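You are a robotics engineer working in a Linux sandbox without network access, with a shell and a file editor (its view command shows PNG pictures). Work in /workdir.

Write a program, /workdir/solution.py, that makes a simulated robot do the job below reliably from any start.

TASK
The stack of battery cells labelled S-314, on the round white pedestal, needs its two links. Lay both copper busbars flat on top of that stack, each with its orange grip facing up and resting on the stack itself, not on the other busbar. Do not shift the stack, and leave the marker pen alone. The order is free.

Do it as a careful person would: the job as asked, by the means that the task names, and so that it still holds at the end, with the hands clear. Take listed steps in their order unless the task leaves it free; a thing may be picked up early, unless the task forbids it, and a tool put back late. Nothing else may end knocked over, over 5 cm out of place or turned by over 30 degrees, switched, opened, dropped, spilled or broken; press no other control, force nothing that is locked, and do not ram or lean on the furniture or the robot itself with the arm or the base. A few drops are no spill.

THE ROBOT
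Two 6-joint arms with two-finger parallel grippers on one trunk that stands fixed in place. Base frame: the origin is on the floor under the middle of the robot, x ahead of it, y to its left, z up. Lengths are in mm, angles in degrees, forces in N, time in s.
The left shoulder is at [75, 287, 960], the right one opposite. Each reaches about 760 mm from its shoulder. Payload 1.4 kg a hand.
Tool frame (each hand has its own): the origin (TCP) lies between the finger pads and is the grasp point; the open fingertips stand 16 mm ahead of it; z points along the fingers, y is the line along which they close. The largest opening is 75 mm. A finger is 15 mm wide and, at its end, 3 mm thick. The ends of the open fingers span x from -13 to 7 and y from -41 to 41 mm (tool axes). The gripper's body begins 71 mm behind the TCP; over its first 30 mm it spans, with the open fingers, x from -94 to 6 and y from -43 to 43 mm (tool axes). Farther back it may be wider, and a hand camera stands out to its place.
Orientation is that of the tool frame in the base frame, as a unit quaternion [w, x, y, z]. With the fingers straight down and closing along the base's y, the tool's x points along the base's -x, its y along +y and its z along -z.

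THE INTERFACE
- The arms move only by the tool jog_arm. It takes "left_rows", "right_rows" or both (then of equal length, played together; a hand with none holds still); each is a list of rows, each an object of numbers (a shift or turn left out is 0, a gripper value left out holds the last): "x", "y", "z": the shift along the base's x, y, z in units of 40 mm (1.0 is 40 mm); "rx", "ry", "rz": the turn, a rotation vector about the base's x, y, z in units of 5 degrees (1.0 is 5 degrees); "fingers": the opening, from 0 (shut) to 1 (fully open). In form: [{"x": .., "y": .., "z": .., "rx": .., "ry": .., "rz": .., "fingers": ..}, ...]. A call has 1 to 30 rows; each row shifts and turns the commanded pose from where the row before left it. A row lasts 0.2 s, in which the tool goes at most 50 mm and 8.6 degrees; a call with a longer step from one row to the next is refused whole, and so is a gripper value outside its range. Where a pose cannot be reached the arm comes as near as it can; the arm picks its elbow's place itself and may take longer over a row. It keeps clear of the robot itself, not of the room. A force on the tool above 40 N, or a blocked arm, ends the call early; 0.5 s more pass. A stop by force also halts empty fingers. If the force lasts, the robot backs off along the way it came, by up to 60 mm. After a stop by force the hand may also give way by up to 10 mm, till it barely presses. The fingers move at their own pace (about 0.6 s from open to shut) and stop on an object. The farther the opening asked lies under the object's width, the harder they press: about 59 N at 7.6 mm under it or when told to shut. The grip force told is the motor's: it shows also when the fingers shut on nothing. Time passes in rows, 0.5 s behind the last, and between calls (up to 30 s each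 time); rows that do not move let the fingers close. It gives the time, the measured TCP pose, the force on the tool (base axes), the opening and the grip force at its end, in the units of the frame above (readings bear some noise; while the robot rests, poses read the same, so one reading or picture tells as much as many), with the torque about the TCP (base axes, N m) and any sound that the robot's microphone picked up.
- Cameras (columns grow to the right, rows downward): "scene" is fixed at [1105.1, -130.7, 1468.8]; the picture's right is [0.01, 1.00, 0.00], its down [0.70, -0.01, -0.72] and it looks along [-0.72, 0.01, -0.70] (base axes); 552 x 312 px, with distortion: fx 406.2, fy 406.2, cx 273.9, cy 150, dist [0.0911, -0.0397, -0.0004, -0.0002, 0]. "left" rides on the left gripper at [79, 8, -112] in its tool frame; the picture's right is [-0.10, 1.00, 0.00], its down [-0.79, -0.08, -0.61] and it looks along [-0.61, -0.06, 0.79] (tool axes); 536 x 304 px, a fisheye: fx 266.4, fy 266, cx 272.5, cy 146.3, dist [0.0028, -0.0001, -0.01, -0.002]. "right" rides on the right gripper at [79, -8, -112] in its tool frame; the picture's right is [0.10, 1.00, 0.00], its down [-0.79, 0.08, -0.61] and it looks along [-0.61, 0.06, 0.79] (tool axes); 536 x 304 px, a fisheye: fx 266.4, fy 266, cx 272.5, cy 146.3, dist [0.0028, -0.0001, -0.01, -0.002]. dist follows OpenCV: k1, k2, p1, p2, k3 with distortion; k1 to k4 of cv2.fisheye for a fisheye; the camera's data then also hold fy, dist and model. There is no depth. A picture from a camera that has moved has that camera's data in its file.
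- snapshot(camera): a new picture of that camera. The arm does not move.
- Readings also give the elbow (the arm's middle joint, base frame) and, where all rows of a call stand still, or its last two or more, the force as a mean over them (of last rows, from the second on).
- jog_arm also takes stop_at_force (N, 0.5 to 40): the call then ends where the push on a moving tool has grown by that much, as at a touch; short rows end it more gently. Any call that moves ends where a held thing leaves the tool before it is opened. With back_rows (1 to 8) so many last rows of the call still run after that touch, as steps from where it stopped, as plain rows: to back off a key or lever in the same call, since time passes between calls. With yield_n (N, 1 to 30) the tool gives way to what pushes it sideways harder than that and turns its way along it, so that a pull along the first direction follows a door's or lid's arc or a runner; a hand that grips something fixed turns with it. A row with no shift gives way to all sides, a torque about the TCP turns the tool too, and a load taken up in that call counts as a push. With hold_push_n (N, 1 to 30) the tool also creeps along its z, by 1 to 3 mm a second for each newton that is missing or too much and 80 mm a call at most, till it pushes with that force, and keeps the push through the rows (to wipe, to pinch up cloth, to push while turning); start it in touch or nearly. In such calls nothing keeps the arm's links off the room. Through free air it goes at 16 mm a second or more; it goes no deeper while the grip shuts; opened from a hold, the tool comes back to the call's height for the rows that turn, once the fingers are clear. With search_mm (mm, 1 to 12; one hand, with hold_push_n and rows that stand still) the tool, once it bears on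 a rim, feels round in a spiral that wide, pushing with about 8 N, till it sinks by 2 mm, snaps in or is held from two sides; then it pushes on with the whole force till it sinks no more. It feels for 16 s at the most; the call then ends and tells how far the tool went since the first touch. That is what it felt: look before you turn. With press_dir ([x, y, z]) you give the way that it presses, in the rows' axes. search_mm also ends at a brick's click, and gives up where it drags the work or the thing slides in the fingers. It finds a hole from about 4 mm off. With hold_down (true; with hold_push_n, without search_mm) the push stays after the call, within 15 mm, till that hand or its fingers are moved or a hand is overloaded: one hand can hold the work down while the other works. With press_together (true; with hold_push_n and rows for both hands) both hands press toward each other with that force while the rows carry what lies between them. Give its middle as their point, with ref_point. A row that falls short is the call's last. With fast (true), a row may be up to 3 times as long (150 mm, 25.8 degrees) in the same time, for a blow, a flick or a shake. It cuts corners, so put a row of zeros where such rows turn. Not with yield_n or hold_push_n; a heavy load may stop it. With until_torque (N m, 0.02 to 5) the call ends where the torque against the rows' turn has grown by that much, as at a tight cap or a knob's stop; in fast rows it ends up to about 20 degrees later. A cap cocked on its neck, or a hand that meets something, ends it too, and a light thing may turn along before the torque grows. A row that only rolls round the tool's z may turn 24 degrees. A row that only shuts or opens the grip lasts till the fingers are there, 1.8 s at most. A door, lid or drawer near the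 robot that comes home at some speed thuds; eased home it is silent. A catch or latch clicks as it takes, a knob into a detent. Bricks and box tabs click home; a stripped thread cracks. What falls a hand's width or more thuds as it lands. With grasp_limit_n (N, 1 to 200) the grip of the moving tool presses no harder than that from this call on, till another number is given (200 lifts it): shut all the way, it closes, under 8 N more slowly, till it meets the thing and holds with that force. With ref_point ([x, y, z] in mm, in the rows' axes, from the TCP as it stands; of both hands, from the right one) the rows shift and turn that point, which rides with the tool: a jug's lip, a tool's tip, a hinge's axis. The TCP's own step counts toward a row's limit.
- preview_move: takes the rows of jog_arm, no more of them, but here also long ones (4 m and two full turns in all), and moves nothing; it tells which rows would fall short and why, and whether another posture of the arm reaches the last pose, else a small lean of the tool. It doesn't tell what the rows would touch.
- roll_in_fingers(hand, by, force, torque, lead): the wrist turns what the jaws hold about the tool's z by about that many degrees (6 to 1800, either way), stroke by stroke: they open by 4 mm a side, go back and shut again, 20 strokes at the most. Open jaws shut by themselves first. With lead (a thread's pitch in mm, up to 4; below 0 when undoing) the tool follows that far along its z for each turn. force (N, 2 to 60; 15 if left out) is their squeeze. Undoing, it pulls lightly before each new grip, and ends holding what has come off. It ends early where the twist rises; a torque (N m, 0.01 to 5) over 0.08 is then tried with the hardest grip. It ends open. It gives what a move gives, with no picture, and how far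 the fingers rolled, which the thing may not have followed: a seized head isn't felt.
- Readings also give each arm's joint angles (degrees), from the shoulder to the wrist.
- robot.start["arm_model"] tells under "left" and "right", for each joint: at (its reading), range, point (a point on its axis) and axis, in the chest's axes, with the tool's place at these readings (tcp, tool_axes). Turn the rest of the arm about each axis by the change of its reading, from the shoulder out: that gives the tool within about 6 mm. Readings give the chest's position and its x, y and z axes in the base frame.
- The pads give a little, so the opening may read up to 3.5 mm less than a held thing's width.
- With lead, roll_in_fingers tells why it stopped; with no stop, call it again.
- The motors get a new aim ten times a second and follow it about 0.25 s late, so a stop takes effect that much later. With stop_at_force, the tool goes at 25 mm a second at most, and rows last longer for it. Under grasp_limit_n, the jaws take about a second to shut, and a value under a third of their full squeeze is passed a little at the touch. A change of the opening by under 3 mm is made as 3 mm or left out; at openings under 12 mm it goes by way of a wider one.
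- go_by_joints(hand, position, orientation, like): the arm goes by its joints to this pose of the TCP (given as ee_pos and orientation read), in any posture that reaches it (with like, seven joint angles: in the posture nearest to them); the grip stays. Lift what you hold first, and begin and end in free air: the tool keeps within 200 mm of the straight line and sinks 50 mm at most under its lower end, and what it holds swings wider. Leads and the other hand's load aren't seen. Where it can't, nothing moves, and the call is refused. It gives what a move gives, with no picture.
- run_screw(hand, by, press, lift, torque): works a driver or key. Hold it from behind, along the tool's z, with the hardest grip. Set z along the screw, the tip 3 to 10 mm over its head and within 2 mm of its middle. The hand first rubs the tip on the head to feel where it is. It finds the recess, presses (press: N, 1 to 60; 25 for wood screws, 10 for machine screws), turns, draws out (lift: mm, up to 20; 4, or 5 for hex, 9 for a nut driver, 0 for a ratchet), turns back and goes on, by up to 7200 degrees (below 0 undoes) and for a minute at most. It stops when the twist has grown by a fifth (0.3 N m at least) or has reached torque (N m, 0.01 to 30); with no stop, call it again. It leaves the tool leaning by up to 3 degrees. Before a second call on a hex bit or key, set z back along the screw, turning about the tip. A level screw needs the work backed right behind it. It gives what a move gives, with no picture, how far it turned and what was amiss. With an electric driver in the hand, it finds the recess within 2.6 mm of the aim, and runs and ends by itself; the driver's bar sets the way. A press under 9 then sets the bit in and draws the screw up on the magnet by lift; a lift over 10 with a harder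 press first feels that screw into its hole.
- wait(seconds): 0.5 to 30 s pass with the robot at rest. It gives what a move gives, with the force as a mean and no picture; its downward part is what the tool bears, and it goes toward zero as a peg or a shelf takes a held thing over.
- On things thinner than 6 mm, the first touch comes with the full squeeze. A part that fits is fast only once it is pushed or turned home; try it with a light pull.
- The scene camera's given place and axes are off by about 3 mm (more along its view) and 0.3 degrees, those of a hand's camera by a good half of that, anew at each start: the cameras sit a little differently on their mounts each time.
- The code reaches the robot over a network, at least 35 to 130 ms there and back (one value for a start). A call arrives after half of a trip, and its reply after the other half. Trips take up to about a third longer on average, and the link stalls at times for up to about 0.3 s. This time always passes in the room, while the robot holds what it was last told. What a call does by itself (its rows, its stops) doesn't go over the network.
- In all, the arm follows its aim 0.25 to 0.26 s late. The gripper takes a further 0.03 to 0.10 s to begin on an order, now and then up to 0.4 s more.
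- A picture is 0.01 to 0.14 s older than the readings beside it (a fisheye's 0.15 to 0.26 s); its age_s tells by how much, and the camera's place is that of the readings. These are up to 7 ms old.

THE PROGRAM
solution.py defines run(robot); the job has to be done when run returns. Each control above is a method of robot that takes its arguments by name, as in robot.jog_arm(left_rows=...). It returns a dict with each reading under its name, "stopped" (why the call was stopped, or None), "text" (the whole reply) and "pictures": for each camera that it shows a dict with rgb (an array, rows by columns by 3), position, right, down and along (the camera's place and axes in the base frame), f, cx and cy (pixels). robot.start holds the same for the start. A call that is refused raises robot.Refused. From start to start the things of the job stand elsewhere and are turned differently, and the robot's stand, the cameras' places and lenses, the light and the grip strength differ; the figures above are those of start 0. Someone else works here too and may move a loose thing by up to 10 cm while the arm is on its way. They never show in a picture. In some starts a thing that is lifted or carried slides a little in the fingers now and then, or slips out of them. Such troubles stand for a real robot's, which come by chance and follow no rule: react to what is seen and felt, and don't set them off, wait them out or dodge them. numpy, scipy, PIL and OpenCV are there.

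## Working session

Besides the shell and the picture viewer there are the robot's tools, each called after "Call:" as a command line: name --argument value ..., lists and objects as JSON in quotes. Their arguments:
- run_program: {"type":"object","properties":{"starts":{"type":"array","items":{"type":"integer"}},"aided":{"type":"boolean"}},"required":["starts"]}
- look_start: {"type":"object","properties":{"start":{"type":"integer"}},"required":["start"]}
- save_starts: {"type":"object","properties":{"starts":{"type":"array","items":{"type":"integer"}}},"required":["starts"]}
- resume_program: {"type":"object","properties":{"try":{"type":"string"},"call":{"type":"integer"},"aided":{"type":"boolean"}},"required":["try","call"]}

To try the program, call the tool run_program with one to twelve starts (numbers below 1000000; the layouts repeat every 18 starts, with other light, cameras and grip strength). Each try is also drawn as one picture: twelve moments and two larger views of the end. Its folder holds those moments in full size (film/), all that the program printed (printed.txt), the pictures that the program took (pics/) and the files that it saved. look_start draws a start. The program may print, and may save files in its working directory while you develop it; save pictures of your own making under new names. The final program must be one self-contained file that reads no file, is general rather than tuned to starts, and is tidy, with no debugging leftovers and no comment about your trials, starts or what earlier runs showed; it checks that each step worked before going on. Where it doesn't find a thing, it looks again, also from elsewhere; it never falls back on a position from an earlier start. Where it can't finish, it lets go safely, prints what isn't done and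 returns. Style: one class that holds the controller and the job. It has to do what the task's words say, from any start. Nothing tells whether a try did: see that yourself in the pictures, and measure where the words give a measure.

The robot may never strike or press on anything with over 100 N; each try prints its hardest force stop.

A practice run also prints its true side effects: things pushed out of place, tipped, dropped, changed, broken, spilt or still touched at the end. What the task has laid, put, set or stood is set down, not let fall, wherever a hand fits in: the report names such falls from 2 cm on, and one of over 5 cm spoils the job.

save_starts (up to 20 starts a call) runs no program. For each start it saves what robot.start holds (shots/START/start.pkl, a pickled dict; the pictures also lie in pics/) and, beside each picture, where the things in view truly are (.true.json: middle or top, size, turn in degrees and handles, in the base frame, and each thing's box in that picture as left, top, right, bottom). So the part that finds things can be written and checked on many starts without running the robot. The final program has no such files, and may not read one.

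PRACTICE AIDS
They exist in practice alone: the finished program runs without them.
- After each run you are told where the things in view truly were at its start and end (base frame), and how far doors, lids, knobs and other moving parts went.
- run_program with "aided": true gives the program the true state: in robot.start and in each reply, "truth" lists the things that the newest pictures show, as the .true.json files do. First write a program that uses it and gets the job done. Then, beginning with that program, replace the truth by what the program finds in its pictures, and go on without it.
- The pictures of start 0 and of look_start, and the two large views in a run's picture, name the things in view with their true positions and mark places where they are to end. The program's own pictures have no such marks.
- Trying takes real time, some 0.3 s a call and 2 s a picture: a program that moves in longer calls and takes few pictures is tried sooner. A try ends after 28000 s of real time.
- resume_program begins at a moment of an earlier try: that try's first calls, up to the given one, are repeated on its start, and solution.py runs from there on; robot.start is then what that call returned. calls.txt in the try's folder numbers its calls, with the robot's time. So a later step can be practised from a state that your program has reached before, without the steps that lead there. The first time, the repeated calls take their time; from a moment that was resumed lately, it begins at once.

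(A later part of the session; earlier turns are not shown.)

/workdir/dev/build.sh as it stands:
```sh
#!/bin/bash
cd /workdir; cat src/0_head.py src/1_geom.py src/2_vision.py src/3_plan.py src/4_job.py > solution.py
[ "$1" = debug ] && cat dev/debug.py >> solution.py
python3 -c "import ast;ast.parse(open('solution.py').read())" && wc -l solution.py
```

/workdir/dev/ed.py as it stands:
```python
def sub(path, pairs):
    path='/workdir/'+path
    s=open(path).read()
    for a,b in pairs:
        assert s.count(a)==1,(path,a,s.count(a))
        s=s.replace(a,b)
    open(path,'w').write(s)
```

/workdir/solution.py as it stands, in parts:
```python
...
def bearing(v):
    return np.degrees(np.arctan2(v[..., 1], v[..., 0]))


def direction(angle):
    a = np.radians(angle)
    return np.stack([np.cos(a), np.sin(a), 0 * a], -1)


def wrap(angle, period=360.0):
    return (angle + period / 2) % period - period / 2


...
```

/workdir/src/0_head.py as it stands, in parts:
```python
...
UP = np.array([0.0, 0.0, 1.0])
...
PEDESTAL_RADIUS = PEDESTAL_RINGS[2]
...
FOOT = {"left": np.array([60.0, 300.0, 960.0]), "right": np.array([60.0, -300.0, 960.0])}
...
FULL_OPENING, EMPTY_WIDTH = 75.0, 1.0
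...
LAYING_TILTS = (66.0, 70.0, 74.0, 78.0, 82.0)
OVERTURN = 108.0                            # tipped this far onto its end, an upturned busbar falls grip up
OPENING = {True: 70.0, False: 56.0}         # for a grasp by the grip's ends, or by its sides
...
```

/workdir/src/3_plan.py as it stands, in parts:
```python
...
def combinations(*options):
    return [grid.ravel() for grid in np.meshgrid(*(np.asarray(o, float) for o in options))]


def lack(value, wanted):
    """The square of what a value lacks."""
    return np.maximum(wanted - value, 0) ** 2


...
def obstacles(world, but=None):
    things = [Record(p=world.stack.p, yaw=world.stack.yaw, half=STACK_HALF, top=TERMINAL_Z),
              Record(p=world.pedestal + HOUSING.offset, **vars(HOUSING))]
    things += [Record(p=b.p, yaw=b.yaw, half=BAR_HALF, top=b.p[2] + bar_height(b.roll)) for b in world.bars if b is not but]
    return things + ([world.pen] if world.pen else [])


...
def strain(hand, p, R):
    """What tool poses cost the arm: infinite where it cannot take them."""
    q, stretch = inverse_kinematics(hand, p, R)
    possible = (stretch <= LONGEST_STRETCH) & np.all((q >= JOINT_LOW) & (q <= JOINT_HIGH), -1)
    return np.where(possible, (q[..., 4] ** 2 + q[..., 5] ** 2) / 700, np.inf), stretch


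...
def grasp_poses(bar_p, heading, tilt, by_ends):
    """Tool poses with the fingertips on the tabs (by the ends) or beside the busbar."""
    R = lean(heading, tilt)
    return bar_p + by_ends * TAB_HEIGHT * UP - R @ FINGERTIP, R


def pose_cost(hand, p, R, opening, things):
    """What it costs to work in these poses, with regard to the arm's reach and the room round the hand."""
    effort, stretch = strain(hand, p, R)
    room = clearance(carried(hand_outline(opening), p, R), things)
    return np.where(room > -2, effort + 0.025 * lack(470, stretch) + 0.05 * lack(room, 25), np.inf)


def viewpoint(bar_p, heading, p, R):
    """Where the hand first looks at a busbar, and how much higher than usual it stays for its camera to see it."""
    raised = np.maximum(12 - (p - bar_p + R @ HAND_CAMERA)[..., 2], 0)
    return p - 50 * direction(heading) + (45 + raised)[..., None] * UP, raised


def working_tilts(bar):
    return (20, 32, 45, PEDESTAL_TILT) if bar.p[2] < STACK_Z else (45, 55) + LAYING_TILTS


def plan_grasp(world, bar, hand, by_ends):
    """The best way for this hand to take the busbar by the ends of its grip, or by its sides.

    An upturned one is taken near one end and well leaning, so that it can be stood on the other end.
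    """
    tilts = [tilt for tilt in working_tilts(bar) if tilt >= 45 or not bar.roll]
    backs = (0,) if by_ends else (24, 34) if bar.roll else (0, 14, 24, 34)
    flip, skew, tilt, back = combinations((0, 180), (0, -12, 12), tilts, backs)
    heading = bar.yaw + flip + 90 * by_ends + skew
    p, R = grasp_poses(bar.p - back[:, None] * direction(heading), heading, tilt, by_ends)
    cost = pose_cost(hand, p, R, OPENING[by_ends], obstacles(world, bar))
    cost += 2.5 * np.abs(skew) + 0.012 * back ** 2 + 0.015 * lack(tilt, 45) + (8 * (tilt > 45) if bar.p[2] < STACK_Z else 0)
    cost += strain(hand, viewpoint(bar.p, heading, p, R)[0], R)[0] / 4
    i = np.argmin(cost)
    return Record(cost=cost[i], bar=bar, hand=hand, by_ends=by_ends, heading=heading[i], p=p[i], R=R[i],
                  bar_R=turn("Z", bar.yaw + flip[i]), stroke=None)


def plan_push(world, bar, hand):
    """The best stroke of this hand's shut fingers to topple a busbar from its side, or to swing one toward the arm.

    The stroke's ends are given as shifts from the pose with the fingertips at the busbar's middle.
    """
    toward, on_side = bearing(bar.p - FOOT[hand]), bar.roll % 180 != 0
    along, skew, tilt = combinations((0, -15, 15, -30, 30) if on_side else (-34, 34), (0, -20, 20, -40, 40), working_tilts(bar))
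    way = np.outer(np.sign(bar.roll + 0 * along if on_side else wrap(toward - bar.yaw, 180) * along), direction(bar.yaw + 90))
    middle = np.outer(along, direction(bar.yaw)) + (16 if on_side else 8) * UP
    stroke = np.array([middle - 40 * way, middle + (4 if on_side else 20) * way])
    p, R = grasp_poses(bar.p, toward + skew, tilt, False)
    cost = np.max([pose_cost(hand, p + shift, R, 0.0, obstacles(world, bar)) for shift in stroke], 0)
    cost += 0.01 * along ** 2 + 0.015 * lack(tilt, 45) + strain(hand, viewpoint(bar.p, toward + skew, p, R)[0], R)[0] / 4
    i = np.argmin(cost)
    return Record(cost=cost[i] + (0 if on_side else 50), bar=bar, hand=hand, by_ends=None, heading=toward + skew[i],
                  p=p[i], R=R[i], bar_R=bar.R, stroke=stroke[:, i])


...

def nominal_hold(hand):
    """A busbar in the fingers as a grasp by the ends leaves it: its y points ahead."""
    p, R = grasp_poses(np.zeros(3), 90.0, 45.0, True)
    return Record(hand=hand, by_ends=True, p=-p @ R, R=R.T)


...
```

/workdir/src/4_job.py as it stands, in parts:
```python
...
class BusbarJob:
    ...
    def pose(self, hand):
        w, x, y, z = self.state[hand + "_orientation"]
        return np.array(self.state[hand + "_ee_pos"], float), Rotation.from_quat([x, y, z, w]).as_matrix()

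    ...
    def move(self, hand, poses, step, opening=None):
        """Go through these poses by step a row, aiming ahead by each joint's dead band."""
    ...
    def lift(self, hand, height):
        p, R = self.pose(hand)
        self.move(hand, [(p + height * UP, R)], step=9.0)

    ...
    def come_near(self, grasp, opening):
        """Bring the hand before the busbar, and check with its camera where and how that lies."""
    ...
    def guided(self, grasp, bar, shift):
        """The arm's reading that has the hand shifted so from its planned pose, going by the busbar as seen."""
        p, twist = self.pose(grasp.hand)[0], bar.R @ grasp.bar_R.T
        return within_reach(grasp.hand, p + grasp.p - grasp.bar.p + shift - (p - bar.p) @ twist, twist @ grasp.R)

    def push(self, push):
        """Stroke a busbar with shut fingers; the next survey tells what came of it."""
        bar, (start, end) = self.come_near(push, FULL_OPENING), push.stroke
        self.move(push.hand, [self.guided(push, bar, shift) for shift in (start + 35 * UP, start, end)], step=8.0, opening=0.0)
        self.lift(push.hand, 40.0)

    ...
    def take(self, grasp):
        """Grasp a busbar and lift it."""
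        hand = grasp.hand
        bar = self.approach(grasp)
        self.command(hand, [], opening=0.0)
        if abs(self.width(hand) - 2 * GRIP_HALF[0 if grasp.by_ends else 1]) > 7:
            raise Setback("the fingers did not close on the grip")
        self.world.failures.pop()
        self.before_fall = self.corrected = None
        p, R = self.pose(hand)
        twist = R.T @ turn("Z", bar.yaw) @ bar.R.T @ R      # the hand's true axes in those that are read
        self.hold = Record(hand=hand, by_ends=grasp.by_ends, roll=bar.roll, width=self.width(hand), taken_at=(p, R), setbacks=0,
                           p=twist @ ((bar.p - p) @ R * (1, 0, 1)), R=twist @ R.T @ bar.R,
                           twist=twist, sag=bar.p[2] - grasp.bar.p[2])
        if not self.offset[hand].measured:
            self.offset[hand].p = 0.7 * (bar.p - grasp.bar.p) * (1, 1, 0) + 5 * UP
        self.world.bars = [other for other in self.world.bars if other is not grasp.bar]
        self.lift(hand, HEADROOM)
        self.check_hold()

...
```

```bash
cd /workdir; dev/build.sh debug; awk '$2>75 && $2<102' runs/016_start22/calls.txt | tr '\n' ';'; echo; awk '$2>190 && $2<220' runs/016_start4/calls.txt | tr '\n' ';'; echo; awk '$2>20 && $2<95' runs/015_start22/calls.txt | tr '\n' ';'; echo; grep -n "survey" runs/015_start22/log.txt | head -5 | cut -c1-60; tail -3 runs/017_start1/calls.txt
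```

```text
1300 solution.py
46 76.2 s jog_arm;47 76.3 s snapshot;48 79.4 s jog_arm;49 79.5 s snapshot;50 83.9 s jog_arm;51 84.0 s snapshot;52 87.5 s jog_arm;53 90.9 s jog_arm;54 91.0 s snapshot;55 94.2 s jog_arm;56 94.3 s snapshot;57 99.0 s jog_arm;
128 190.4 s jog_arm;129 193.6 s jog_arm;130 194.8 s jog_arm;131 195.7 s jog_arm;132 196.7 s jog_arm;133 197.7 s jog_arm;134 198.6 s jog_arm;135 199.6 s jog_arm;136 200.6 s jog_arm;137 201.5 s jog_arm;138 202.5 s jog_arm;139 203.4 s jog_arm;140 204.4 s jog_arm;141 205.4 s jog_arm;142 206.4 s jog_arm;143 207.3 s jog_arm;144 208.3 s jog_arm;145 209.2 s jog_arm;146 210.2 s jog_arm;147 211.8 s jog_arm;148 218.3 s jog_arm;149 218.4 s snapshot;
13 20.5 s jog_arm;14 22.1 s jog_arm;15 22.2 s snapshot;16 25.3 s jog_arm;17 31.6 s jog_arm;18 31.7 s snapshot;19 38.3 s jog_arm;20 38.4 s snapshot;21 38.7 s snapshot;22 40.8 s jog_arm;23 40.9 s snapshot;24 42.5 s jog_arm;25 43.5 s jog_arm;26 44.5 s jog_arm;27 44.6 s snapshot;28 46.3 s jog_arm;29 47.9 s jog_arm;30 48.0 s snapshot;31 50.3 s jog_arm;32 50.4 s snapshot;33 50.6 s snapshot;34 52.1 s jog_arm;35 53.1 s jog_arm;36 54.2 s jog_arm;37 55.2 s jog_arm;38 56.2 s jog_arm;39 57.2 s jog_arm;40 58.2 s jog_arm;41 59.8 s jog_arm;42 65.5 s jog_arm;43 65.6 s snapshot;44 72.0 s jog_arm;45 72.1 s snapshot;46 72.3 s snapshot;47 74.5 s jog_arm;48 74.6 s snapshot;49 76.1 s jog_arm;50 77.2 s jog_arm;51 78.2 s jog_arm;52 78.3 s snapshot;53 79.9 s jog_arm;54 81.5 s jog_arm;55 81.6 s snapshot;56 87.2 s jog_arm;57 87.3 s snapshot;58 87.5 s snapshot;59 88.6 s jog_arm;60 89.6 s jog_arm;61 90.7 s jog_arm;62 91.7 s jog_arm;63 92.9 s jog_arm;64 93.9 s jog_arm;65 94.0 s snapshot;
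1:5 survey stack [ 809.4 -132.1] y45 [ 655.4 -207.7  770. ] 
9:32 survey stack [ 809.4 -132.1] y45 [ 655.4 -207.7  770. ]
20:66 survey stack [ 809.4 -132.1] y45 [ 607.7 -201.6  770. 
32:105 survey stack [ 809.2 -132. ] y45 [ 797.9 -133.2  863.
45:142 survey stack [ 809.2 -132. ] y45 [ 797.9 -133.4  863.
194 295.5 s jog_arm
195 302.2 s jog_arm
196 303.1 s jog_arm
```

Call:
resume_program --try "016_start22" --call 53 --aided true

```text
start 22: the program ran to its end; ended at 501 s after 173 calls; force stops 0; side effects: busbar on the floor; picture: runs/018_start22/film.png
truly, at the start (base frame, mm): copper busbar middle [655.0, -211.0, 777.0], turned -141.0 degrees; cell stack middle [808.0, -135.0, 818.0], turned 45.0 degrees; copper busbar middle [579.0, -5.0, 777.0], turned 84.0 degrees
truly, at the end (base frame, mm): cell stack middle [808.0, -135.0, 818.0], turned 45.0 degrees; copper busbar middle [799.0, -139.0, 868.0], turned 118.0 degrees
Setback: a busbar was not found.
Setback: a busbar was not found.
Setback: a busbar was not found.
Setback: a busbar was not found.
Setback: a busbar was not found.
Not done: 1 of the two busbars not seen lying on the stack (a busbar was not found).
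```

Call:
resume_program --try "016_start4" --call 148 --aided true

```text
start 4: the program ran to its end; ended at 695 s after 208 calls; force stops 0; side effects: busbar tipped; busbar on the floor; picture: runs/019_start4/film.png
truly, at the start (base frame, mm): copper busbar middle [655.0, -211.0, 777.0], turned -141.0 degrees; cell stack middle [808.0, -135.0, 818.0], turned 45.0 degrees; copper busbar middle [579.0, -5.0, 777.0], turned 84.0 degrees
truly, at the end (base frame, mm): copper busbar middle [802.0, -136.0, 868.0], turned 124.0 degrees; cell stack middle [808.0, -135.0, 818.0], turned 45.0 degrees; copper busbar middle [452.0, -656.0, 12.0], turned 112.0 degrees
Setback: a busbar was not found.
Setback: a busbar was not found.
Setback: a busbar was not found.
Setback: a busbar was not found.
Setback: a busbar was not found.
Not done: 1 of the two busbars not seen lying on the stack (a busbar was not found).
```

Call:
resume_program --try "015_start22" --call 17 --aided true

```text
start 22: the program ran to its end; ended at 136 s after 72 calls; force stops 0; side effects: busbar tipped; busbar was dropped, not set down; copper busbar was let fall 5 cm into its place; picture: runs/020_start22/film.png
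truly, at the start (base frame, mm): copper busbar middle [655.0, -211.0, 777.0], turned -141.0 degrees; cell stack middle [808.0, -135.0, 818.0], turned 45.0 degrees; copper busbar middle [579.0, -5.0, 777.0], turned 84.0 degrees
truly, at the end (base frame, mm): copper busbar middle [803.0, -138.0, 868.0], turned 119.0 degrees; cell stack middle [808.0, -135.0, 818.0], turned 45.0 degrees; copper busbar middle [683.0, -21.0, 777.0], turned 110.0 degrees
Setback: the busbar lies another way up than it seemed from afar.
Setback: no hand can reach the busbar.
Setback: no hand can reach the busbar.
Setback: no hand can reach the busbar.
Setback: no hand can reach the busbar.
Setback: no hand can reach the busbar.
Not done: 1 of the two busbars not seen lying on the stack (no hand can reach the busbar).
```

Call:
resume_program --try "017_start1" --call 196 --aided true

```text
start 1: the program ran to its end; ended at 361 s after 39 calls; force stops 0; side effects: none; picture: runs/021_start1/film.png
truly, at the start (base frame, mm): copper busbar middle [535.0, 85.0, 777.0], turned -168.0 degrees; cell stack middle [650.0, -110.0, 818.0], turned 56.0 degrees; copper busbar middle [593.0, 160.0, 777.0], turned -15.0 degrees
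truly, at the end (base frame, mm): copper busbar middle [672.0, -102.0, 868.0], turned -47.0 degrees; cell stack middle [650.0, -110.0, 818.0], turned 56.0 degrees; copper busbar middle [634.0, -123.0, 868.0], turned -45.0 degrees
Both busbars lie on the stack.
```

```bash
cd /workdir; for r in 018_start22 019_start4 021_start1; do echo == $r; head -24 runs/$r/log.txt | cut -c1-250; done
```

```text
== 018_start22
96 survey stack [ 809.2 -132. ] y45 [ 799.8 -136.5  863.5] y118 r0 m0.07 s1.15 mg10 way[  9.7 -34.6 -33.6] laid=True | [ 636.1 -177.7  770. ] y3 r-90 m0.15 s1.05 [637 -180 782 y-178 t90] [799 -139 868 y118 t0]
96 choose_grasp right ends=None cost 14 head 12 tilt 45 layer right [637 -180 782 y-178 t90] [799 -139 868 y118 t0]
102 sight d[19.2  3.9 -7.9] E[ 0.7 -1.8 -1. ] miss[-70.9   0.2  53.6] r-90 m0.05 str378 [637 -180 782 y-178 t90] [799 -139 868 y118 t0]
110 push [-2.2 39.9 16.   0.2 -4.  16. ] [638 -191 782 y-172 t90] [799 -139 868 y118 t0]
116 survey stack [ 809.2 -132. ] y45 [ 799.8 -136.5  863.5] y118 r0 m0.08 s1.15 mg10 way[  9.7 -34.7 -33.7] laid=True | [ 637.1 -188.5  770. ] y9 r-90 m0.15 s1.05 [638 -191 782 y-172 t90] [799 -139 868 y118 t0]
116 choose_grasp right ends=None cost 14 head 11 tilt 45 layer right [638 -191 782 y-172 t90] [799 -139 868 y118 t0]
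122 sight d[14.2  1.6 -5.6] E[ 2.1  0.2 -0.1] miss[-70.3   3.1  44.3] r-90 m0.04 str375 [638 -191 782 y-172 t90] [799 -139 868 y118 t0]
129 push [-6.  39.6 16.   0.6 -4.  16. ] [642 -205 782 y-162 t90] [799 -139 868 y118 t0]
135 survey stack [ 809.2 -132.1] y45 [ 799.8 -136.5  863.5] y118 r0 m0.07 s1.15 mg10 way[  9.8 -34.7 -33.7] laid=True | [ 641.5 -202.3  770. ] y18 r-90 m0.16 s1.06 [642 -205 782 y-162 t90] [799 -139 868 y118 t0]
135 choose_grasp right ends=None cost 14 head 10 tilt 45 layer right [642 -205 782 y-162 t90] [799 -139 868 y118 t0]
142 sight d[ 7.6 -1.8 -5.1] E[-1.1 -0.3  0. ] miss[-60.3   2.7  48.1] r-90 m0.03 str378 [642 -205 782 y-162 t90] [799 -139 868 y118 t0]
149 push [-12.4  38.   16.    1.2  -3.8  16. ] [647 -215 782 y-163 t90] [799 -139 868 y118 t0]
154 survey stack [ 809.2 -132.1] y45 [ 799.8 -136.5  863.5] y118 r0 m0.07 s1.15 mg10 way[  9.7 -34.7 -33.7] laid=True | [ 646.  -212.2  770. ] y17 r-90 m0.16 s1.07 [647 -215 782 y-163 t90] [799 -139 868 y118 t0]
154 choose_grasp right ends=None cost 14 head 9 tilt 45 layer right [647 -215 782 y-163 t90] [799 -139 868 y118 t0]
160 sight d[17.5  1.  -7.4] E[-0.1 -0.9  0.9] miss[-71.    3.9  49.2] r-90 m0.02 str379 [647 -215 782 y-163 t90] [799 -139 868 y118 t0]
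168 push [-11.9  38.2  16.    1.2  -3.8  16. ] [652 -229 782 y-162 t90] [799 -139 868 y118 t0]
174 survey stack [ 809.2 -132.1] y45 [ 799.8 -136.5  863.5] y118 r0 m0.07 s1.15 mg10 way[  9.7 -34.7 -33.7] laid=True | [ 650.9 -226.4  770. ] y19 r-90 m0.17 s1.08 [652 -229 782 y-162 t90] [799 -139 868 y118 t0]
174 choose_grasp right ends=None cost 14 head 7 tilt 45 layer right [652 -229 782 y-162 t90] [799 -139 868 y118 t0]
180 sight d[17.3  0.4 -7.2] E[ 0.  -0.5  0.2] miss[-69.9   3.5  49.3] r-90 m0.02 str383 [652 -229 782 y-162 t90] [799 -139 868 y118 t0]
187 push [-13.2  37.8  16.    1.3  -3.8  16. ] [657 -241 782 y-164 t90] [799 -139 868 y118 t0]
193 survey stack [ 809.2 -132. ] y45 [ 799.9 -136.5  863.5] y118 r0 m0.07 s1.15 mg10 way[  9.8 -34.7 -33.7] laid=True | [ 655.9 -238.6  770. ] y16 r-90 m0.15 s1.09 [657 -241 782 y-164 t90] [799 -139 868 y118 t0]
193 choose_grasp right ends=None cost 14 head 6 tilt 45 layer right [657 -241 782 y-164 t90] [799 -139 868 y118 t0]
199 sight d[17.7 -0.3 -6.7] E[-0.4 -1.1  0. ] miss[-70.8   4.3  48. ] r-90 m0.02 str386 [657 -241 782 y-164 t90] [799 -139 868 y118 t0]
207 push [-11.3  38.4  16.    1.1  -3.8  16. ] [661 -252 782 y-164 t90] [799 -139 868 y118 t0]
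== 019_start4
221 survey stack [ 807.6 -138.3] y45 [ 802.3 -139.1  863.5] y124 r0 m0.06 s1.16 mg10 way[ 19.4 -40.2 -44. ] laid=True | [ 595.3 -130.4  770. ] y130 r90 m0.10 s1.03 [802 -136 868 y124 t0] [596 -128 782 y129 t90]
221 choose_grasp right ends=None cost 14 head 18 tilt 45 layer right [802 -136 868 y124 t0] [596 -128 782 y129 t90]
227 sight d[ 9.2  9.3 -6.5] E[ 0.7 -5.3 -7.5] miss[-60.  -11.8  55. ] r90 m0.16 str353 [802 -136 868 y124 t0] [596 -128 782 y129 t90]
235 push [30.6 25.8 16.  -3.1 -2.6 16. ] [802 -136 868 y124 t0] [580 -143 782 y157 t90]
241 survey stack [ 807.6 -138.2] y45 [ 802.3 -139.1  863.5] y124 r0 m0.06 s1.16 mg10 way[ 19.4 -40.1 -44. ] laid=True | [ 578.4 -145.7  770. ] y158 r90 m0.14 s1.03 [802 -136 868 y124 t0] [580 -143 782 y157 t90]
241 choose_grasp right ends=None cost 14 head 17 tilt 45 layer right [802 -136 868 y124 t0] [580 -143 782 y157 t90]
247 sight d[11.7 12.3 -7.6] E[ 3.6 -3.6 -3.6] miss[-65.1  -7.4  54.9] r90 m0.12 str332 [802 -136 868 y124 t0] [580 -143 782 y157 t90]
255 push [14.9 37.1 16.  -1.5 -3.7 16. ] [802 -136 868 y124 t0] [576 -158 782 y178 t90]
260 survey stack [ 807.6 -138.2] y45 [ 802.3 -139.1  863.5] y124 r0 m0.06 s1.16 mg10 way[ 19.4 -40.1 -43.9] laid=True | [ 573.2 -161.8  770. ] y-1 r-90 m0.16 s1.04 [802 -136 868 y124 t0] [576 -158 782 y178 t90]
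260 choose_grasp right ends=None cost 14 head 15 tilt 45 layer right [802 -136 868 y124 t0] [576 -158 782 y178 t90]
266 sight d[ 6.6  9.9 -5.3] E[ 4.5  0.2 -0.8] miss[-63.8  -3.8  48.5] r-90 m0.02 str323 [802 -136 868 y124 t0] [576 -158 782 y178 t90]
273 push [ 0.6 40.  16.  -0.1 -4.  16. ] [802 -136 868 y124 t0] [577 -171 782 y-164 t90]
279 survey stack [ 807.6 -138.2] y45 [ 802.3 -139.1  863.5] y124 r0 m0.06 s1.16 mg10 way[ 19.3 -40.1 -43.9] laid=True | [ 574.7 -175.   770. ] y15 r-90 m0.24 s1.04 [802 -136 868 y124 t0] [577 -171 782 y-164 t90]
279 choose_grasp right ends=None cost 14 head 14 tilt 45 layer right [802 -136 868 y124 t0] [577 -171 782 y-164 t90]
284 sight d[ 4.5  7.3 -4.2] E[-0.8  1.4  0.3] miss[-63.3  -5.6  45.6] r-90 m0.02 str319 [802 -136 868 y124 t0] [577 -171 782 y-164 t90]
291 push [-10.4  38.6  16.    1.   -3.9  16. ] [802 -136 868 y124 t0] [580 -180 782 y-158 t90]
296 survey stack [ 807.6 -138.3] y45 [ 802.3 -139.1  863.5] y124 r0 m0.06 s1.16 mg10 way[ 19.5 -40.2 -44. ] laid=True | [ 577.9 -183.2  770. ] y21 r-90 m0.27 s1.05 [802 -136 868 y124 t0] [580 -180 782 y-158 t90]
296 choose_grasp right ends=None cost 14 head 13 tilt 45 layer right [802 -136 868 y124 t0] [580 -180 782 y-158 t90]
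302 sight d[13.4  9.2 -8.1] E[-0.1 -0.6  1.8] miss[-72.6  -3.2  52. ] r-90 m0.03 str319 [802 -136 868 y124 t0] [580 -180 782 y-158 t90]
309 push [-14.2  37.4  16.    1.4  -3.7  16. ] [802 -136 868 y124 t0] [586 -192 782 y-157 t90]
315 survey stack [ 807.6 -138.3] y45 [ 802.3 -139.1  863.5] y124 r0 m0.06 s1.16 mg10 way[ 19.4 -40.1 -44. ] laid=True | [ 583.5 -195.3  770. ] y23 r-90 m0.25 s1.05 [802 -136 868 y124 t0] [586 -192 782 y-157 t90]
315 choose_grasp right ends=None cost 14 head 11 tilt 45 layer right [802 -136 868 y124 t0] [586 -192 782 y-157 t90]
320 sight d[13.8  9.9 -8.4] E[ 0.1 -1.   1.4] miss[-72.6  -5.   52.3] r-90 m0.02 str321 [802 -136 868 y124 t0] [586 -192 782 y-157 t90]
327 push [-15.4  36.9  16.    1.5  -3.7  16. ] [802 -136 868 y124 t0] [591 -204 782 y-158 t90]
== 021_start1
310 survey stack [ 652.6 -115.2] y56 [ 675.5 -105.2  863.5] y134 r0 m0.09 s1.06 mg-0 way[  1.6 -23.4 -26. ] laid=True | [561.   79.5 770. ] y138 r0 m0.09 s1.04 [672 -102 868 y-47 t0] [559 84 777 y-41 t0]
310 choose_grasp right ends=True cost 0 head 408 tilt 45 layer right [672 -102 868 y-47 t0] [559 84 777 y-41 t0]
317 sight d[ 1.3  6.2 -7.2] E[1.4 4.6 0.6] miss[-60.   -1.   46.9] r0 m0.09 str423 [672 -102 868 y-47 t0] [559 84 777 y-41 t0]
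320 sight d[ 0.1  7.  -4.9] E[ 0.9  5.  -0.2] miss[-11.7  -3.8  22.2] r0 m0.11 str486 [672 -102 868 y-47 t0] [559 84 777 y-41 t0]
325 touch_down err [4.9 0.3 3.7] str492 [672 -102 868 y-47 t0] [559 84 777 y-42 t0]
325 sight d[-0.   5.3 -4. ] E[ 1.5 -1.9  4.3] miss[ 5.5 -3.2  3.8] r0 m0.16 str490 [672 -102 868 y-47 t0] [559 84 777 y-42 t0]
329 check_hold [15.3 -0.6 16.4] rot[ 0.   6.  -1.1] w43.2 [672 -102 868 y-47 t0] [559 82 810 y-42 t1]
335 check_hold [15.4 -1.1 16.7] rot[ 0.7  5.5 -0.5] w43.2 [672 -102 868 y-47 t0] [631 -129 908 y-44 t23]
335 hover [ 640.5 -127.8  861. ] y-44 tilt 66 cost 4 err [-2.2 -2.4 -5.6] [672 -102 868 y-47 t0] [631 -129 908 y-44 t23]
343 touch_down err [-1.  -0.3 -6.4] str410 [672 -102 868 y-47 t0] [633 -128 873 y-43 t24]
343 correct 6.8 [-1.9 -6.1] off [ 1.8  9.8 -1.4] -1.7 tilt 66.0 [672 -102 868 y-47 t0] [633 -128 873 y-43 t24]
352 touch_down err [-1.9 -2.   0. ] str409 [672 -102 868 y-47 t0] [633 -124 872 y-45 t24]
352 correct 3.5 [-0.7 -2.8] off [ 2.6 12.6 -1.4] -3.1 tilt 66.0 [672 -102 868 y-47 t0] [633 -124 872 y-45 t24]
355 let_go  [672 -102 868 y-47 t0] [634 -123 868 y-45 t0]
360 survey stack [ 652.6 -115.6] y56 [ 637.8 -128.4  863.5] y137 r0 m0.09 s1.04 mg8 way[  5.7 -25.7 -30.3] laid=True | [ 675.4 -105.3  863.5] y134 r0 m0.08 s1.05 mg0 way[  1.6 -23.3 -26.1] laid=True [672 -102 868 y-47 t0] [634 -123 868 y-45 t0]
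Both busbars lie on the stack.
```

```bash
cd /workdir; grep push runs/018_start22/cmd.txt | head -6 | cut -c1-220; grep push runs/019_start4/cmd.txt | head -3 | cut -c1-220;  grep -A12 -m1 "approach" runs/021_start1/cmd.txt | cut -c1-200; cat runs/020_start22/log.txt | tail -12 | cut -c1-250
```

```text
102 move/travel/come_near/push right p [ 578.  -189.5  829.7] lead [-0.6  1.9 -7.6] q [11.9 37.4 99.8 -2.1  0.4 -0.1] qa-q [ 1.2 -0.5  0.1] F [-0.4, 0.8, 2.9] [637 -180 782 y-178 t90] [799 -139 868 y118 t0]
108 move/push/step/work right p [ 644.3 -177.6  792.7] lead [ 4.8 -2.5  7.4] q [11.7 53.9 79.9 -0.7  0.2 -1. ] qa-q [-0.4 -0.6  0. ] F [4.4, 2.1, -2.4] [638 -191 782 y-172 t90] [799 -139 868 y118 t0]
110 move/lift/push/step right p [ 642.4 -179.2  830.9] lead [ 5.   0.8 13.4] q [11.5 49.3 79.1  4.8  0.6 -0.7] qa-q [-0.6 -1.5  1.2] F [0.3, 0.6, -2.3] [638 -191 782 y-172 t90] [799 -139 868 y118 t0]
122 move/travel/come_near/push right p [ 576.  -199.9  825.3] lead [ 2.2  2.5 -3.1] q [ 10.8  37.4 100.6  -2.5   0.6   0.1] qa-q [ 0.9 -1.   0.3] F [-0.6, -0.3, 2.2] [638 -191 782 y-172 t90] [799 -139 868 y118 t0]
128 move/push/step/work right p [ 643.8 -193.9  794.8] lead [ 4.3 -1.3 10.2] q [ 9.5 53.9 78.1  3.3  2.6 -0.7] qa-q [-0.8 -0.4  0.2] F [4.4, 1.0, -2.2] [642 -205 783 y-162 t90] [799 -139 868 y118 t0]
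129 move/lift/push/step right p [ 640.5 -194.2  833.1] lead [ 6.3 -0.7 13.3] q [ 9.5 49.2 77.4  8.7  3.  -0.5] qa-q [-0.4 -2.   1.4] F [0.0, 0.3, -2.5] [642 -205 782 y-162 t90] [799 -139 868 y118 t0]
227 move/travel/come_near/push right p [ 537.2 -147.   828.9] lead [ 0.7  0.9 -5.8] q [ 17.6  32.7 107.6  -4.5   0.5   0.2] qa-q [ 0.9  0.1 -1.1] F [1.0, 0.4, 1.6] [802 -136 868 y124 t0] [596 -128 782 y129 t90]
234 move/push/step/work right p [ 584.4 -119.5  790.2] lead [ 3.  -1.5  5.9] q [ 20.4  45.8  98.9 -14.4  -6.8  -7.4] qa-q [-0.6  0.4 -0.9] F [3.9, 2.8, -2.2] [802 -136 868 y124 t0] [580 -143 782 y157 t90]
235 move/lift/push/step right p [ 581.3 -120.9  827.9] lead [ 6.4  1.2 12.1] q [20.3 40.3 98.1 -7.6 -6.2 -7.3] qa-q [-0.7 -1.1  0.3] F [0.0, 0.1, -2.5] [802 -136 868 y124 t0] [580 -143 782 y157 t90]
317 move/travel/come_near/approach/take right p [522.9  37.6 833.1] lead [ -3.7   0.4 -10. ] q [34.  45.8 83.7  6.2 10.  10.1] qa-q [1.  0.  0.1] F [1.2, 0.3, 2.0] [672 -102 868 y-47 t0] [559 84 777 y
320 move/approach/take/step/work right p [554.8  72.8 807.5] lead [-2.3  1.8 -7.8] q [35.1 63.5 53.4 23.9  9.5  9.4] qa-q [ 1.2 -1.   0.6] F [-5.6, -4.3, 0.8] [672 -102 868 y-47 t0] [559 84 777 y-41 t
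322 move/touch_down/approach/take right p [559.4  82.1 789.9] lead [-1.9  1.8 -9.5] q [35.9 67.7 49.3 23.5  8.1  8.7] qa-q [ 1.3 -0.7 -0.1] F [-1.5, -0.5, 1.6] [672 -102 868 y-47 t0] [559 84 777 y-41 
323 move/lift/touch_down/approach right p [561.3  83.4 788.6] lead [ -4.9  -1.6 -14. ] q [35.9 67.6 50.2 21.8  8.   8.6] qa-q [ 1.5 -0.5  0.7] F [2.2, 0.0, 1.9] [672 -102 868 y-47 t0] [559 84 777 y-41
324 touch_down/approach/take/step right p [561.9  83.7 788.4] lead [ -5.5  -1.9 -17.3] q [35.9 67.5 50.6 21.2  7.9  8.6] qa-q [ 1.9 -0.7  0.8] F [1.6, -0.1, 2.2] [672 -102 868 y-47 t0] [559 84 777 y-4
325 touch_down/approach/take/step right p [563.3  83.  789. ] lead [-1.4  0.7 -0.6] q [35.7 67.5 50.5 21.1  8.2  8.8] qa-q [-0.   0.1  0.1] F [4.4, 3.3, 0.2] [672 -102 868 y-47 t0] [559 84 777 y-42 t0
328 take/step/work/run/<module> right p [563.4  84.  788.8] lead [-1.5 -0.3 -0.4] q [35.8 67.4 51.  20.4  8.   8.6] qa-q [ 0.1 -0.4  0.8] F [-3.2, -2.7, 0.1] [672 -102 868 y-47 t0] [561 83 777 y-42 t0
329 move/lift/take/step/work right p [562.2  82.3 822.3] lead [ 3.4  3.3 15.1] q [35.7 64.5 48.8 25.9  8.1  8.7] qa-q [-0.9 -1.1  0.5] F [2.0, 0.9, -2.2] [672 -102 868 y-47 t0] [559 82 810 y-42 t1]
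335 move/travel/hover/lay right p [ 631.9 -132.   915.6] lead [ 1.1  0.9 -5. ] q [ 8.4 40.2 86.7 -6.8 33.7 16.1] qa-q [ 0.8 -0.1 -0.8] F [3.0, 0.4, 1.2] [672 -102 868 y-47 t0] [631 -129 908 y-44 t23]
337 move/lay/step/work/run right p [ 631.5 -131.   905.7] lead [ 1.1  0.5 -4.6] q [ 8.4 41.2 87.6 -8.5 34.4 17. ] qa-q [ 0.8 -0.4 -0.3] F [-1.7, -0.9, 0.9] [672 -102 868 y-47 t0] [631 -128 899 y-43 t2
338 move/touch_down/lay/step right p [ 631.2 -130.3  891.7] lead [ 0.7  0.5 -4. ] q [  8.5  42.7  88.1 -10.   34.3  17. ] qa-q [ 0.6  0.2 -1.1] F [0.5, 0.5, 0.2] [672 -102 868 y-47 t0] [630 -128 884 y
339 move/lift/touch_down/lay right p [ 629.4 -130.3  882.4] lead [-0.6 -0.3 -5.2] q [  8.6  43.4  88.8 -10.9  34.2  17. ] qa-q [ 0.6  0.1 -0.3] F [-0.6, -0.3, 1.2] [672 -102 868 y-47 t0] [629 -128 875
340 touch_down/lay/step/work right p [ 629.  -130.6  879.4] lead [-0.2  0.  -6.2] q [  8.5  43.7  88.9 -11.   34.4  17.1] qa-q [ 0.7  0.2 -0.8] F [-0.3, 0.0, 1.7] [672 -102 868 y-47 t0] [628 -128 873 
Setback: the busbar lies another way up than it seemed from afar.
132 survey stack [ 809.2 -132. ] y45 [ 804.6 -136.   863.5] y119 r0 m0.07 s1.15 mg13 way[ 14.  -38.5 -38. ] laid=True | [681.9 -17.7 770. ] y-70 r180 m0.11 s1.08 [803 -138 868 y119 t0] [683 -21 777 y110 t180]
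Setback: no hand can reach the busbar.
132 survey stack [ 809.2 -132.1] y45 [ 804.6 -135.9  863.5] y119 r0 m0.07 s1.15 mg13 way[ 14.  -38.5 -38.1] laid=True | [681.9 -17.7 770. ] y-70 r180 m0.11 s1.08 [803 -138 868 y119 t0] [683 -21 777 y110 t180]
Setback: no hand can reach the busbar.
132 survey stack [ 809.2 -132.1] y45 [ 804.6 -135.9  863.5] y119 r0 m0.07 s1.15 mg13 way[ 14.  -38.5 -38.1] laid=True | [681.9 -17.7 770. ] y-70 r180 m0.11 s1.08 [803 -138 868 y119 t0] [683 -21 777 y110 t180]
Setback: no hand can reach the busbar.
132 survey stack [ 809.2 -132. ] y45 [ 804.6 -135.9  863.5] y119 r0 m0.07 s1.15 mg13 way[ 14.1 -38.5 -38.1] laid=True | [681.9 -17.7 770. ] y-70 r180 m0.11 s1.08 [803 -138 868 y119 t0] [683 -21 777 y110 t180]
Setback: no hand can reach the busbar.
132 survey stack [ 809.2 -132. ] y45 [ 804.6 -135.9  863.5] y119 r0 m0.07 s1.15 mg13 way[ 14.  -38.5 -38. ] laid=True | [681.9 -17.7 770. ] y-70 r180 m0.11 s1.08 [803 -138 868 y119 t0] [683 -21 777 y110 t180]
Setback: no hand can reach the busbar.
Not done: 1 of the two busbars not seen lying on the stack (no hand can reach the busbar).
```

```bash
cd /workdir; cat > /tmp/e3.py <<'E'
exec(open('/workdir/dev/ed.py').read())
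s=open('/workdir/src/3_plan.py').read()
a=s.index('def plan_push'); b=s.index('def nominal_hold')
s=s[:a]+'''def plan_push(world, bar, hand, topple):
    """The best stroke of this hand's shut fingers to topple a busbar from its side, or else to swing it toward the arm.

    A toppling stroke ends rising, as the fingers' friction would hold the busbar down.  The stroke's
    points are given as shifts from the pose with the fingertips at the busbar's middle.
    """
    toward = bearing(bar.p - FOOT[hand])
    along, beyond, skew, tilt = combinations((0, -15, 15, -30, 30) if topple else (-34, 34), (20, 10, 0),
                                             (0, -20, 20, -40, 40), working_tilts(bar))
    side = np.sign(np.full(len(along), bar.roll) if topple else wrap(toward - bar.yaw, 180) * along)
    way, middle = np.outer(side, direction(bar.yaw + 90)), np.outer(along, direction(bar.yaw)) + 7 * UP
    end = middle + beyond[:, None] * way
    stroke = np.array([middle - 40 * way, end - 24 * way, end + 14 * topple * UP])
    p, R = grasp_poses(bar.p, toward + skew, tilt, False)
    cost = np.max([pose_cost(hand, p + shift, R, 0.0, obstacles(world, bar)) for shift in stroke], 0)
    cost += strain(hand, viewpoint(bar.p, toward + skew, p, R)[0], R)[0] / 4
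    cost += 0.01 * along ** 2 + 0.05 * lack(beyond, 20) + 0.015 * lack(tilt, 45) + 50 * (not topple)
    cost[np.linalg.norm((bar.p + 60 * topple * way - world.pedestal)[:, :2], axis=1) > PEDESTAL_RADIUS - 25] = np.inf
    i = np.argmin(cost)
    return Record(cost=cost[i], bar=bar, hand=hand, by_ends=None, heading=toward + skew[i], p=p[i], R=R[i],
                  bar_R=bar.R, stroke=stroke[:, i])


def plan_ways(world, bar, hand):
    """This hand's ways to get on with a busbar, as it lies."""
    if bar.roll == 0:
        return [plan_grasp(world, bar, hand, by_ends) for by_ends in (True, False)]
    righting = plan_grasp(world, bar, hand, False) if bar.roll == 180 else plan_push(world, bar, hand, True)
    return [righting, plan_push(world, bar, hand, False)]


'''+s[b:]
open('/workdir/src/3_plan.py','w').write(s)
sub('src/3_plan.py',[('(24, 34) if bar.roll','(28, 34) if bar.roll')])
sub('src/0_head.py',[('OVERTURN = 108.0','OVERTURN = 112.0')])
sub('src/4_job.py',[
('''        bar, (start, end) = self.come_near(push, FULL_OPENING), push.stroke
        self.move(push.hand, [self.guided(push, bar, shift) for shift in (start + 35 * UP, start, end)], step=8.0, opening=0.0)
''','''        bar, shifts = self.come_near(push, FULL_OPENING), [push.stroke[0] + 35 * UP, *push.stroke]
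        self.move(push.hand, [self.guided(push, bar, shift) for shift in shifts], step=6.0, opening=0.0)
''')])
E
python3 /tmp/e3.py; dev/build.sh debug; echo 'MOST_STEPS = 7' >> solution.py; grep -n "survey" runs/020_start22/log.txt | head -5 | cut -c1-50;  awk '$2>95' runs/020_start22/calls.txt | tr '\n' ';'
```

```text
1304 solution.py
1:34 survey stack [ 809.4 -132.1] y45 [ 655.3 -207
12:70 survey stack [ 809.4 -132.1] y45 [ 624.7 -18
28:117 survey stack [ 809.2 -132.1] y45 [ 804.6 -1
32:132 survey stack [ 809.2 -132. ] y45 [ 804.6 -1
34:132 survey stack [ 809.2 -132.1] y45 [ 804.6 -1
62 95.3 s jog_arm;63 96.3 s jog_arm;64 97.3 s jog_arm;65 97.4 s snapshot;66 98.9 s jog_arm;67 100.8 s jog_arm;68 100.9 s snapshot;69 101.3 s snapshot;70 102.4 s jog_arm;71 103.4 s jog_arm;72 104.4 s jog_arm;73 105.4 s jog_arm;74 106.5 s jog_arm;75 106.6 s snapshot;76 107.6 s jog_arm;77 109.3 s jog_arm;78 115.9 s jog_arm;79 116.9 s jog_arm;80 117.0 s snapshot;81 124.4 s jog_arm;82 124.5 s snapshot;83 124.8 s snapshot;84 132.3 s jog_arm;85 132.4 s snapshot;86 133.2 s snapshot;87 134.1 s snapshot;88 135.0 s snapshot;89 135.8 s snapshot;
```

Call:
resume_program --try "016_start22" --call 53 --aided true

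```text
start 22: the program ran to its end; ended at 236 s after 92 calls; force stops 0; side effects: none; picture: runs/022_start22/film.png
truly, at the start (base frame, mm): copper busbar middle [655.0, -211.0, 777.0], turned -141.0 degrees; cell stack middle [808.0, -135.0, 818.0], turned 45.0 degrees; copper busbar middle [579.0, -5.0, 777.0], turned 84.0 degrees
truly, at the end (base frame, mm): copper busbar middle [767.0, -168.0, 873.0], turned 137.0 degrees; cell stack middle [808.0, -135.0, 818.0], turned 45.0 degrees; copper busbar middle [799.0, -139.0, 868.0], turned 118.0 degrees
Both busbars lie on the stack.
```

Call:
resume_program --try "016_start4" --call 148 --aided true

```text
start 4: the program ran to its end; ended at 366 s after 58 calls; force stops 0; side effects: busbar tipped; picture: runs/023_start4/film.png
truly, at the start (base frame, mm): copper busbar middle [655.0, -211.0, 777.0], turned -141.0 degrees; cell stack middle [808.0, -135.0, 818.0], turned 45.0 degrees; copper busbar middle [579.0, -5.0, 777.0], turned 84.0 degrees
truly, at the end (base frame, mm): copper busbar middle [802.0, -136.0, 868.0], turned 124.0 degrees; cell stack middle [808.0, -135.0, 818.0], turned 45.0 degrees; copper busbar middle [565.0, -230.0, 782.0], turned -166.0 degrees
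Not done: 1 of the two busbars not seen lying on the stack (it took too many tries).
```

Call:
resume_program --try "015_start22" --call 70 --aided true

```text
start 22: the program ran to its end; ended at 148 s after 20 calls; force stops 0; side effects: busbar tipped; busbar was dropped, not set down; copper busbar was let fall 5 cm into its place; picture: runs/024_start22/film.png
truly, at the start (base frame, mm): copper busbar middle [655.0, -211.0, 777.0], turned -141.0 degrees; cell stack middle [808.0, -135.0, 818.0], turned 45.0 degrees; copper busbar middle [579.0, -5.0, 777.0], turned 84.0 degrees
truly, at the end (base frame, mm): copper busbar middle [797.0, -136.0, 868.0], turned -63.0 degrees; cell stack middle [808.0, -135.0, 818.0], turned 45.0 degrees; copper busbar middle [695.0, -18.0, 777.0], turned 81.0 degrees
Setback: the busbar lies another way up than it seemed from afar.
Setback: no hand can reach the busbar.
Setback: no hand can reach the busbar.
Setback: no hand can reach the busbar.
Setback: no hand can reach the busbar.
Setback: no hand can reach the busbar.
Not done: 1 of the two busbars not seen lying on the stack (no hand can reach the busbar).
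```

```bash
cd /workdir; for r in 022_start22 023_start4 024_start22; do echo == $r; grep "push\|choose\|sight" runs/$r/log.txt | head -16 | cut -c1-190; done; grep "move/push" runs/02[234]*/cmd.txt | cut -c1-170
```

```text
== 022_start22
96 choose_grasp right ends=None cost 14 head 12 tilt 45 layer right [637 -180 782 y-178 t90] [799 -139 868 y118 t0]
102 sight d[21.4  4.3 -8.8] E[ 0.6 -2.4 -0.9] miss[-73.3   1.1  54.7] r-90 m0.05 str377 [637 -180 782 y-178 t90] [799 -139 868 y118 t0]
112 push [ -2.1  39.9   7.   -0.2   4.    7.    1.  -20.   21. ] [637 -203 782 y-167 t90] [799 -139 868 y118 t0]
118 choose_grasp right ends=None cost 14 head 10 tilt 45 layer right [637 -203 782 y-167 t90] [799 -139 868 y118 t0]
124 sight d[ 4.1 -1.1 -2.7] E[-0.3  0.4 -0.2] miss[-56.6   3.1  46.5] r-90 m0.03 str375 [637 -203 782 y-167 t90] [799 -139 868 y118 t0]
133 push [ -9.5  38.8   7.   -1.    3.9   7.    4.8 -19.4  21. ] [644 -230 777 y-163 t0] [799 -139 868 y118 t0]
139 choose_grasp right ends=False cost 14 head 17 tilt 45 layer right [644 -230 777 y-163 t0] [799 -139 868 y118 t0]
145 sight d[13.5  0.4 -5.7] E[ 0.2 -2.  -0.6] miss[-64.7   4.5  51.5] r0 m0.02 str382 [644 -230 777 y-163 t0] [799 -139 868 y118 t0]
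148 sight d[15.   2.5 -4.4] E[ 0.6 -2.5 -0.5] miss[-16.8  -1.9  17.9] r0 m0.01 str418 [644 -230 777 y-163 t0] [799 -139 868 y118 t0]
151 sight d[15.1  1.5 -3. ] E[ 0.7 -1.7 -0.2] miss[-3.8 -0.8  4.2] r0 m0.01 str425 [644 -230 777 y-163 t0] [799 -139 868 y118 t0]
174 choose_grasp right ends=True cost 5 head 415 tilt 45 layer right [621 -188 777 y145 t0] [799 -139 868 y118 t0]
180 sight d[ 4.6  1.2 -1.3] E[ 1.   2.2 -0.5] miss[-59.1   6.1  37.8] r0 m0.11 str429 [621 -188 777 y145 t0] [799 -139 868 y118 t0]
182 sight d[ 3.6  3.  -1.7] E[ 1.   2.1 -0.3] miss[-14.3   2.8  19.9] r0 m0.14 str460 [621 -188 777 y145 t0] [799 -139 868 y118 t0]
186 sight d[ 5.6  3.5 -2.4] E[ 0.7 -9.2  3.3] miss[-0.3 -0.1  4.4] r0 m0.15 str461 [624 -187 777 y145 t0] [799 -139 868 y118 t0]
== 023_start4
221 choose_grasp right ends=None cost 14 head 18 tilt 45 layer right [802 -136 868 y124 t0] [596 -128 782 y129 t90]
227 sight d[ 9.9  9.1 -6.7] E[ 0.3 -5.  -7.9] miss[-60.9 -11.9  54.7] r90 m0.12 str353 [802 -136 868 y124 t0] [596 -128 782 y129 t90]
238 push [ 30.6  25.8   7.    3.1   2.6   7.  -15.3 -12.9  21. ] [802 -136 868 y124 t0] [568 -152 782 y148 t90]
243 choose_grasp right ends=None cost 14 head 16 tilt 45 layer right [802 -136 868 y124 t0] [568 -152 782 y148 t90]
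248 sight d[13.1 11.7 -8. ] E[ 3.3 -5.4 -6.2] miss[-63.7 -10.2  57.9] r90 m0.11 str319 [802 -136 868 y124 t0] [568 -152 782 y148 t90]
259 push [ 20.9  34.1   7.    2.1   3.4   7.  -10.5 -17.   21. ] [802 -136 868 y124 t0] [554 -176 782 y167 t90]
264 choose_grasp right ends=None cost 14 head 14 tilt 45 layer right [802 -136 868 y124 t0] [554 -176 782 y167 t90]
269 sight d[ 7.8 10.3 -5.8] E[ 3.6 -1.8 -2.3] miss[-62.   -6.2  52.6] r90 m0.02 str299 [802 -136 868 y124 t0] [554 -176 782 y167 t90]
279 push [  7.9  39.2   7.    0.8   3.9   7.   -3.9 -19.6  21. ] [802 -136 868 y124 t0] [551 -199 782 y-159 t90]
284 choose_grasp right ends=None cost 14 head 11 tilt 45 layer right [802 -136 868 y124 t0] [551 -199 782 y-159 t90]
290 sight d[ 8.8  8.6 -6.2] E[-1.2  0.3  0.6] miss[-64.1  -6.6  50.7] r-90 m0.02 str291 [802 -136 868 y124 t0] [551 -199 782 y-159 t90]
299 push [-13.7  37.6   7.   -1.4   3.8   7.    6.8 -18.8  21. ] [802 -136 868 y124 t0] [555 -216 782 y-167 t90]
304 choose_grasp right ends=None cost 76 head 9 tilt 45 layer right [802 -136 868 y124 t0] [555 -216 782 y-167 t90]
309 sight d[ 1.8  6.  -3. ] E[-2.   2.  -2.1] miss[-58.7  -8.1  44.5] r-90 m0.02 str292 [802 -136 868 y124 t0] [555 -216 782 y-167 t90]
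320 push [ 23.7  46.9   7.   32.1  11.9   7.   37.7 -11.5   7. ] [802 -136 868 y124 t0] [558 -230 782 y170 t90]
325 choose_grasp right ends=None cost 76 head 8 tilt 45 layer right [802 -136 868 y124 t0] [558 -230 782 y170 t90]
== 024_start22
108 choose_grasp right ends=True cost 37 head 380 tilt 49 layer right [797 -136 868 y-63 t0] [683 -21 777 y110 t180]
115 sight d[12.  -0.2 -3.3] E[1.2 3.  0.1] miss[-68.7   6.2  37.6] r180 m0.04 str455 [797 -136 868 y-63 t0] [683 -21 777 y110 t180]
123 choose_grasp right ends=None cost 130 head 24 tilt 49 layer right [797 -136 868 y-63 t0] [683 -21 777 y110 t180]
130 sight d[12.2  1.7 -3.2] E[1.5 2.8 0.4] miss[-68.4   6.1  36. ] r180 m0.05 str454 [797 -136 868 y-63 t0] [683 -21 777 y110 t180]
137 push [-49.1  18.6   7.  -34.   23.9   7.  -11.4  32.    7. ] [797 -136 868 y-63 t0] [695 -18 777 y81 t180]
runs/022_start22/cmd.txt:111 move/push/step/work right p [ 645.9 -194.1  793.4] lead [ 2.1 -2.3  7.2] q [ 9.8 53.4 81.2 -1.8  1.7  0.5] qa-q [-0.5 -0.8  1.3] F [4.4, 1.6,
runs/022_start22/cmd.txt:132 move/push/step/work right p [ 635.6 -221.8  803.6] lead [ 7.4 -0.7 12.8] q [ 7.4 50.4 82.4  2.8  1.6  1.6] qa-q [-0.4 -1.9  1.2] F [0.7, 0.5,
runs/023_start4/cmd.txt:236 move/push/step/work right p [ 571.5 -129.6  793.1] lead [ 4.3 -0.8  7.7] q [ 20.   43.  103.2 -15.3  -6.9  -7.1] qa-q [-0.7  0.  -0.7] F [4.0,
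runs/023_start4/cmd.txt:257 move/push/step/work right p [ 555.3 -158.9  793.7] lead [ 1.5 -2.1  4. ] q [ 15.9  38.9 112.1 -21.7  -1.9  -6.6] qa-q [-0.5  0.2 -0.1] F [4.1,
runs/023_start4/cmd.txt:278 move/push/step/work right p [ 543.8 -192.1  797.3] lead [ 1.1 -1.6  4.2] q [ 11.3  36.  112.4 -14.    3.2  -2.5] qa-q [-0.7  0.7 -0.9] F [2.7,
runs/023_start4/cmd.txt:298 move/push/step/work right p [ 554.  -213.3  800.9] lead [ 7.  -0.7  9.2] q [  9.7  36.7 108.5  -9.1   1.3   2.5] qa-q [-0.6 -0.5 -0.6] F [0.5,
runs/023_start4/cmd.txt:318 move/push/step/work right p [ 587.1 -220.3  792.9] lead [ 2.2 -1.7 -4.3] q [ 9.3 43.5 97.3 -3.4 -2.2 -0.2] qa-q [ 0.8  0.1 -1.3] F [-0.5, 0.5,
runs/023_start4/cmd.txt:339 move/push/step/work right p [ 595.9 -213.6  786. ] lead [-1.2  3.6 -7.3] q [ 9.1 45.3 97.7 -8.3 -0.8 -4.3] qa-q [ 1.   0.1 -0.8] F [-4.7, -1.6
runs/023_start4/cmd.txt:359 move/push/step/work right p [ 568.  -223.3  795.6] lead [ 6.3 -0.3 11.2] q [  7.8  39.3 106.  -10.    3.1   2.7] qa-q [-1. -0. -1.] F [-0.7, 0
runs/024_start22/cmd.txt:135 move/push/step/work right p [674.  11. 790.] lead [ 4.3 -1.1 -5.7] q [26.9 77.2 37.3 13.4 -0.7 -2.5] qa-q [ 2.7 -4.3  1.8] F [-6.6, -2.7, 1.2
```

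```bash
cd /workdir; cat > /tmp/e4.py <<'E'
exec(open('/workdir/dev/ed.py').read())
sub('src/3_plan.py',[('end + 14 * topple * UP','end + 22 * topple * UP'),
("+ 7 * UP\n","+ 5 * UP\n"),
('''    cost += 0.01 * along ** 2 + 0.05 * lack(beyond, 20) + 0.015 * lack(tilt, 45) + 50 * (not topple)
''','''    pulling = np.maximum(-np.sum(way * direction(toward + skew), 1), 0)
    cost += 0.01 * along ** 2 + 0.05 * lack(beyond, 20) + 0.015 * lack(tilt, 45) + 0.5 * pulling * tilt + 50 * (not topple)
'''),
])
sub('src/4_job.py',[
('''        bar, shifts = self.come_near(push, FULL_OPENING), [push.stroke[0] + 35 * UP, *push.stroke]
        self.move(push.hand, [self.guided(push, bar, shift) for shift in shifts], step=6.0, opening=0.0)
        self.lift(push.hand, 40.0)
''','''        hand, (start, touch, end) = push.hand, push.stroke
        bar = self.come_near(push, FULL_OPENING)
        self.move(hand, [self.guided(push, bar, shift) for shift in (start + 35 * UP, start, touch)], step=6.0, opening=0.0)
        p, R = self.pose(hand)
        self.move(hand, [(p + end - touch, R), (p + end - touch + 35 * UP, R)], step=6.0)
''')])
E
python3 /tmp/e4.py; dev/build.sh debug; echo 'MOST_STEPS = 3' >> solution.py
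```

```text
1307 solution.py
```

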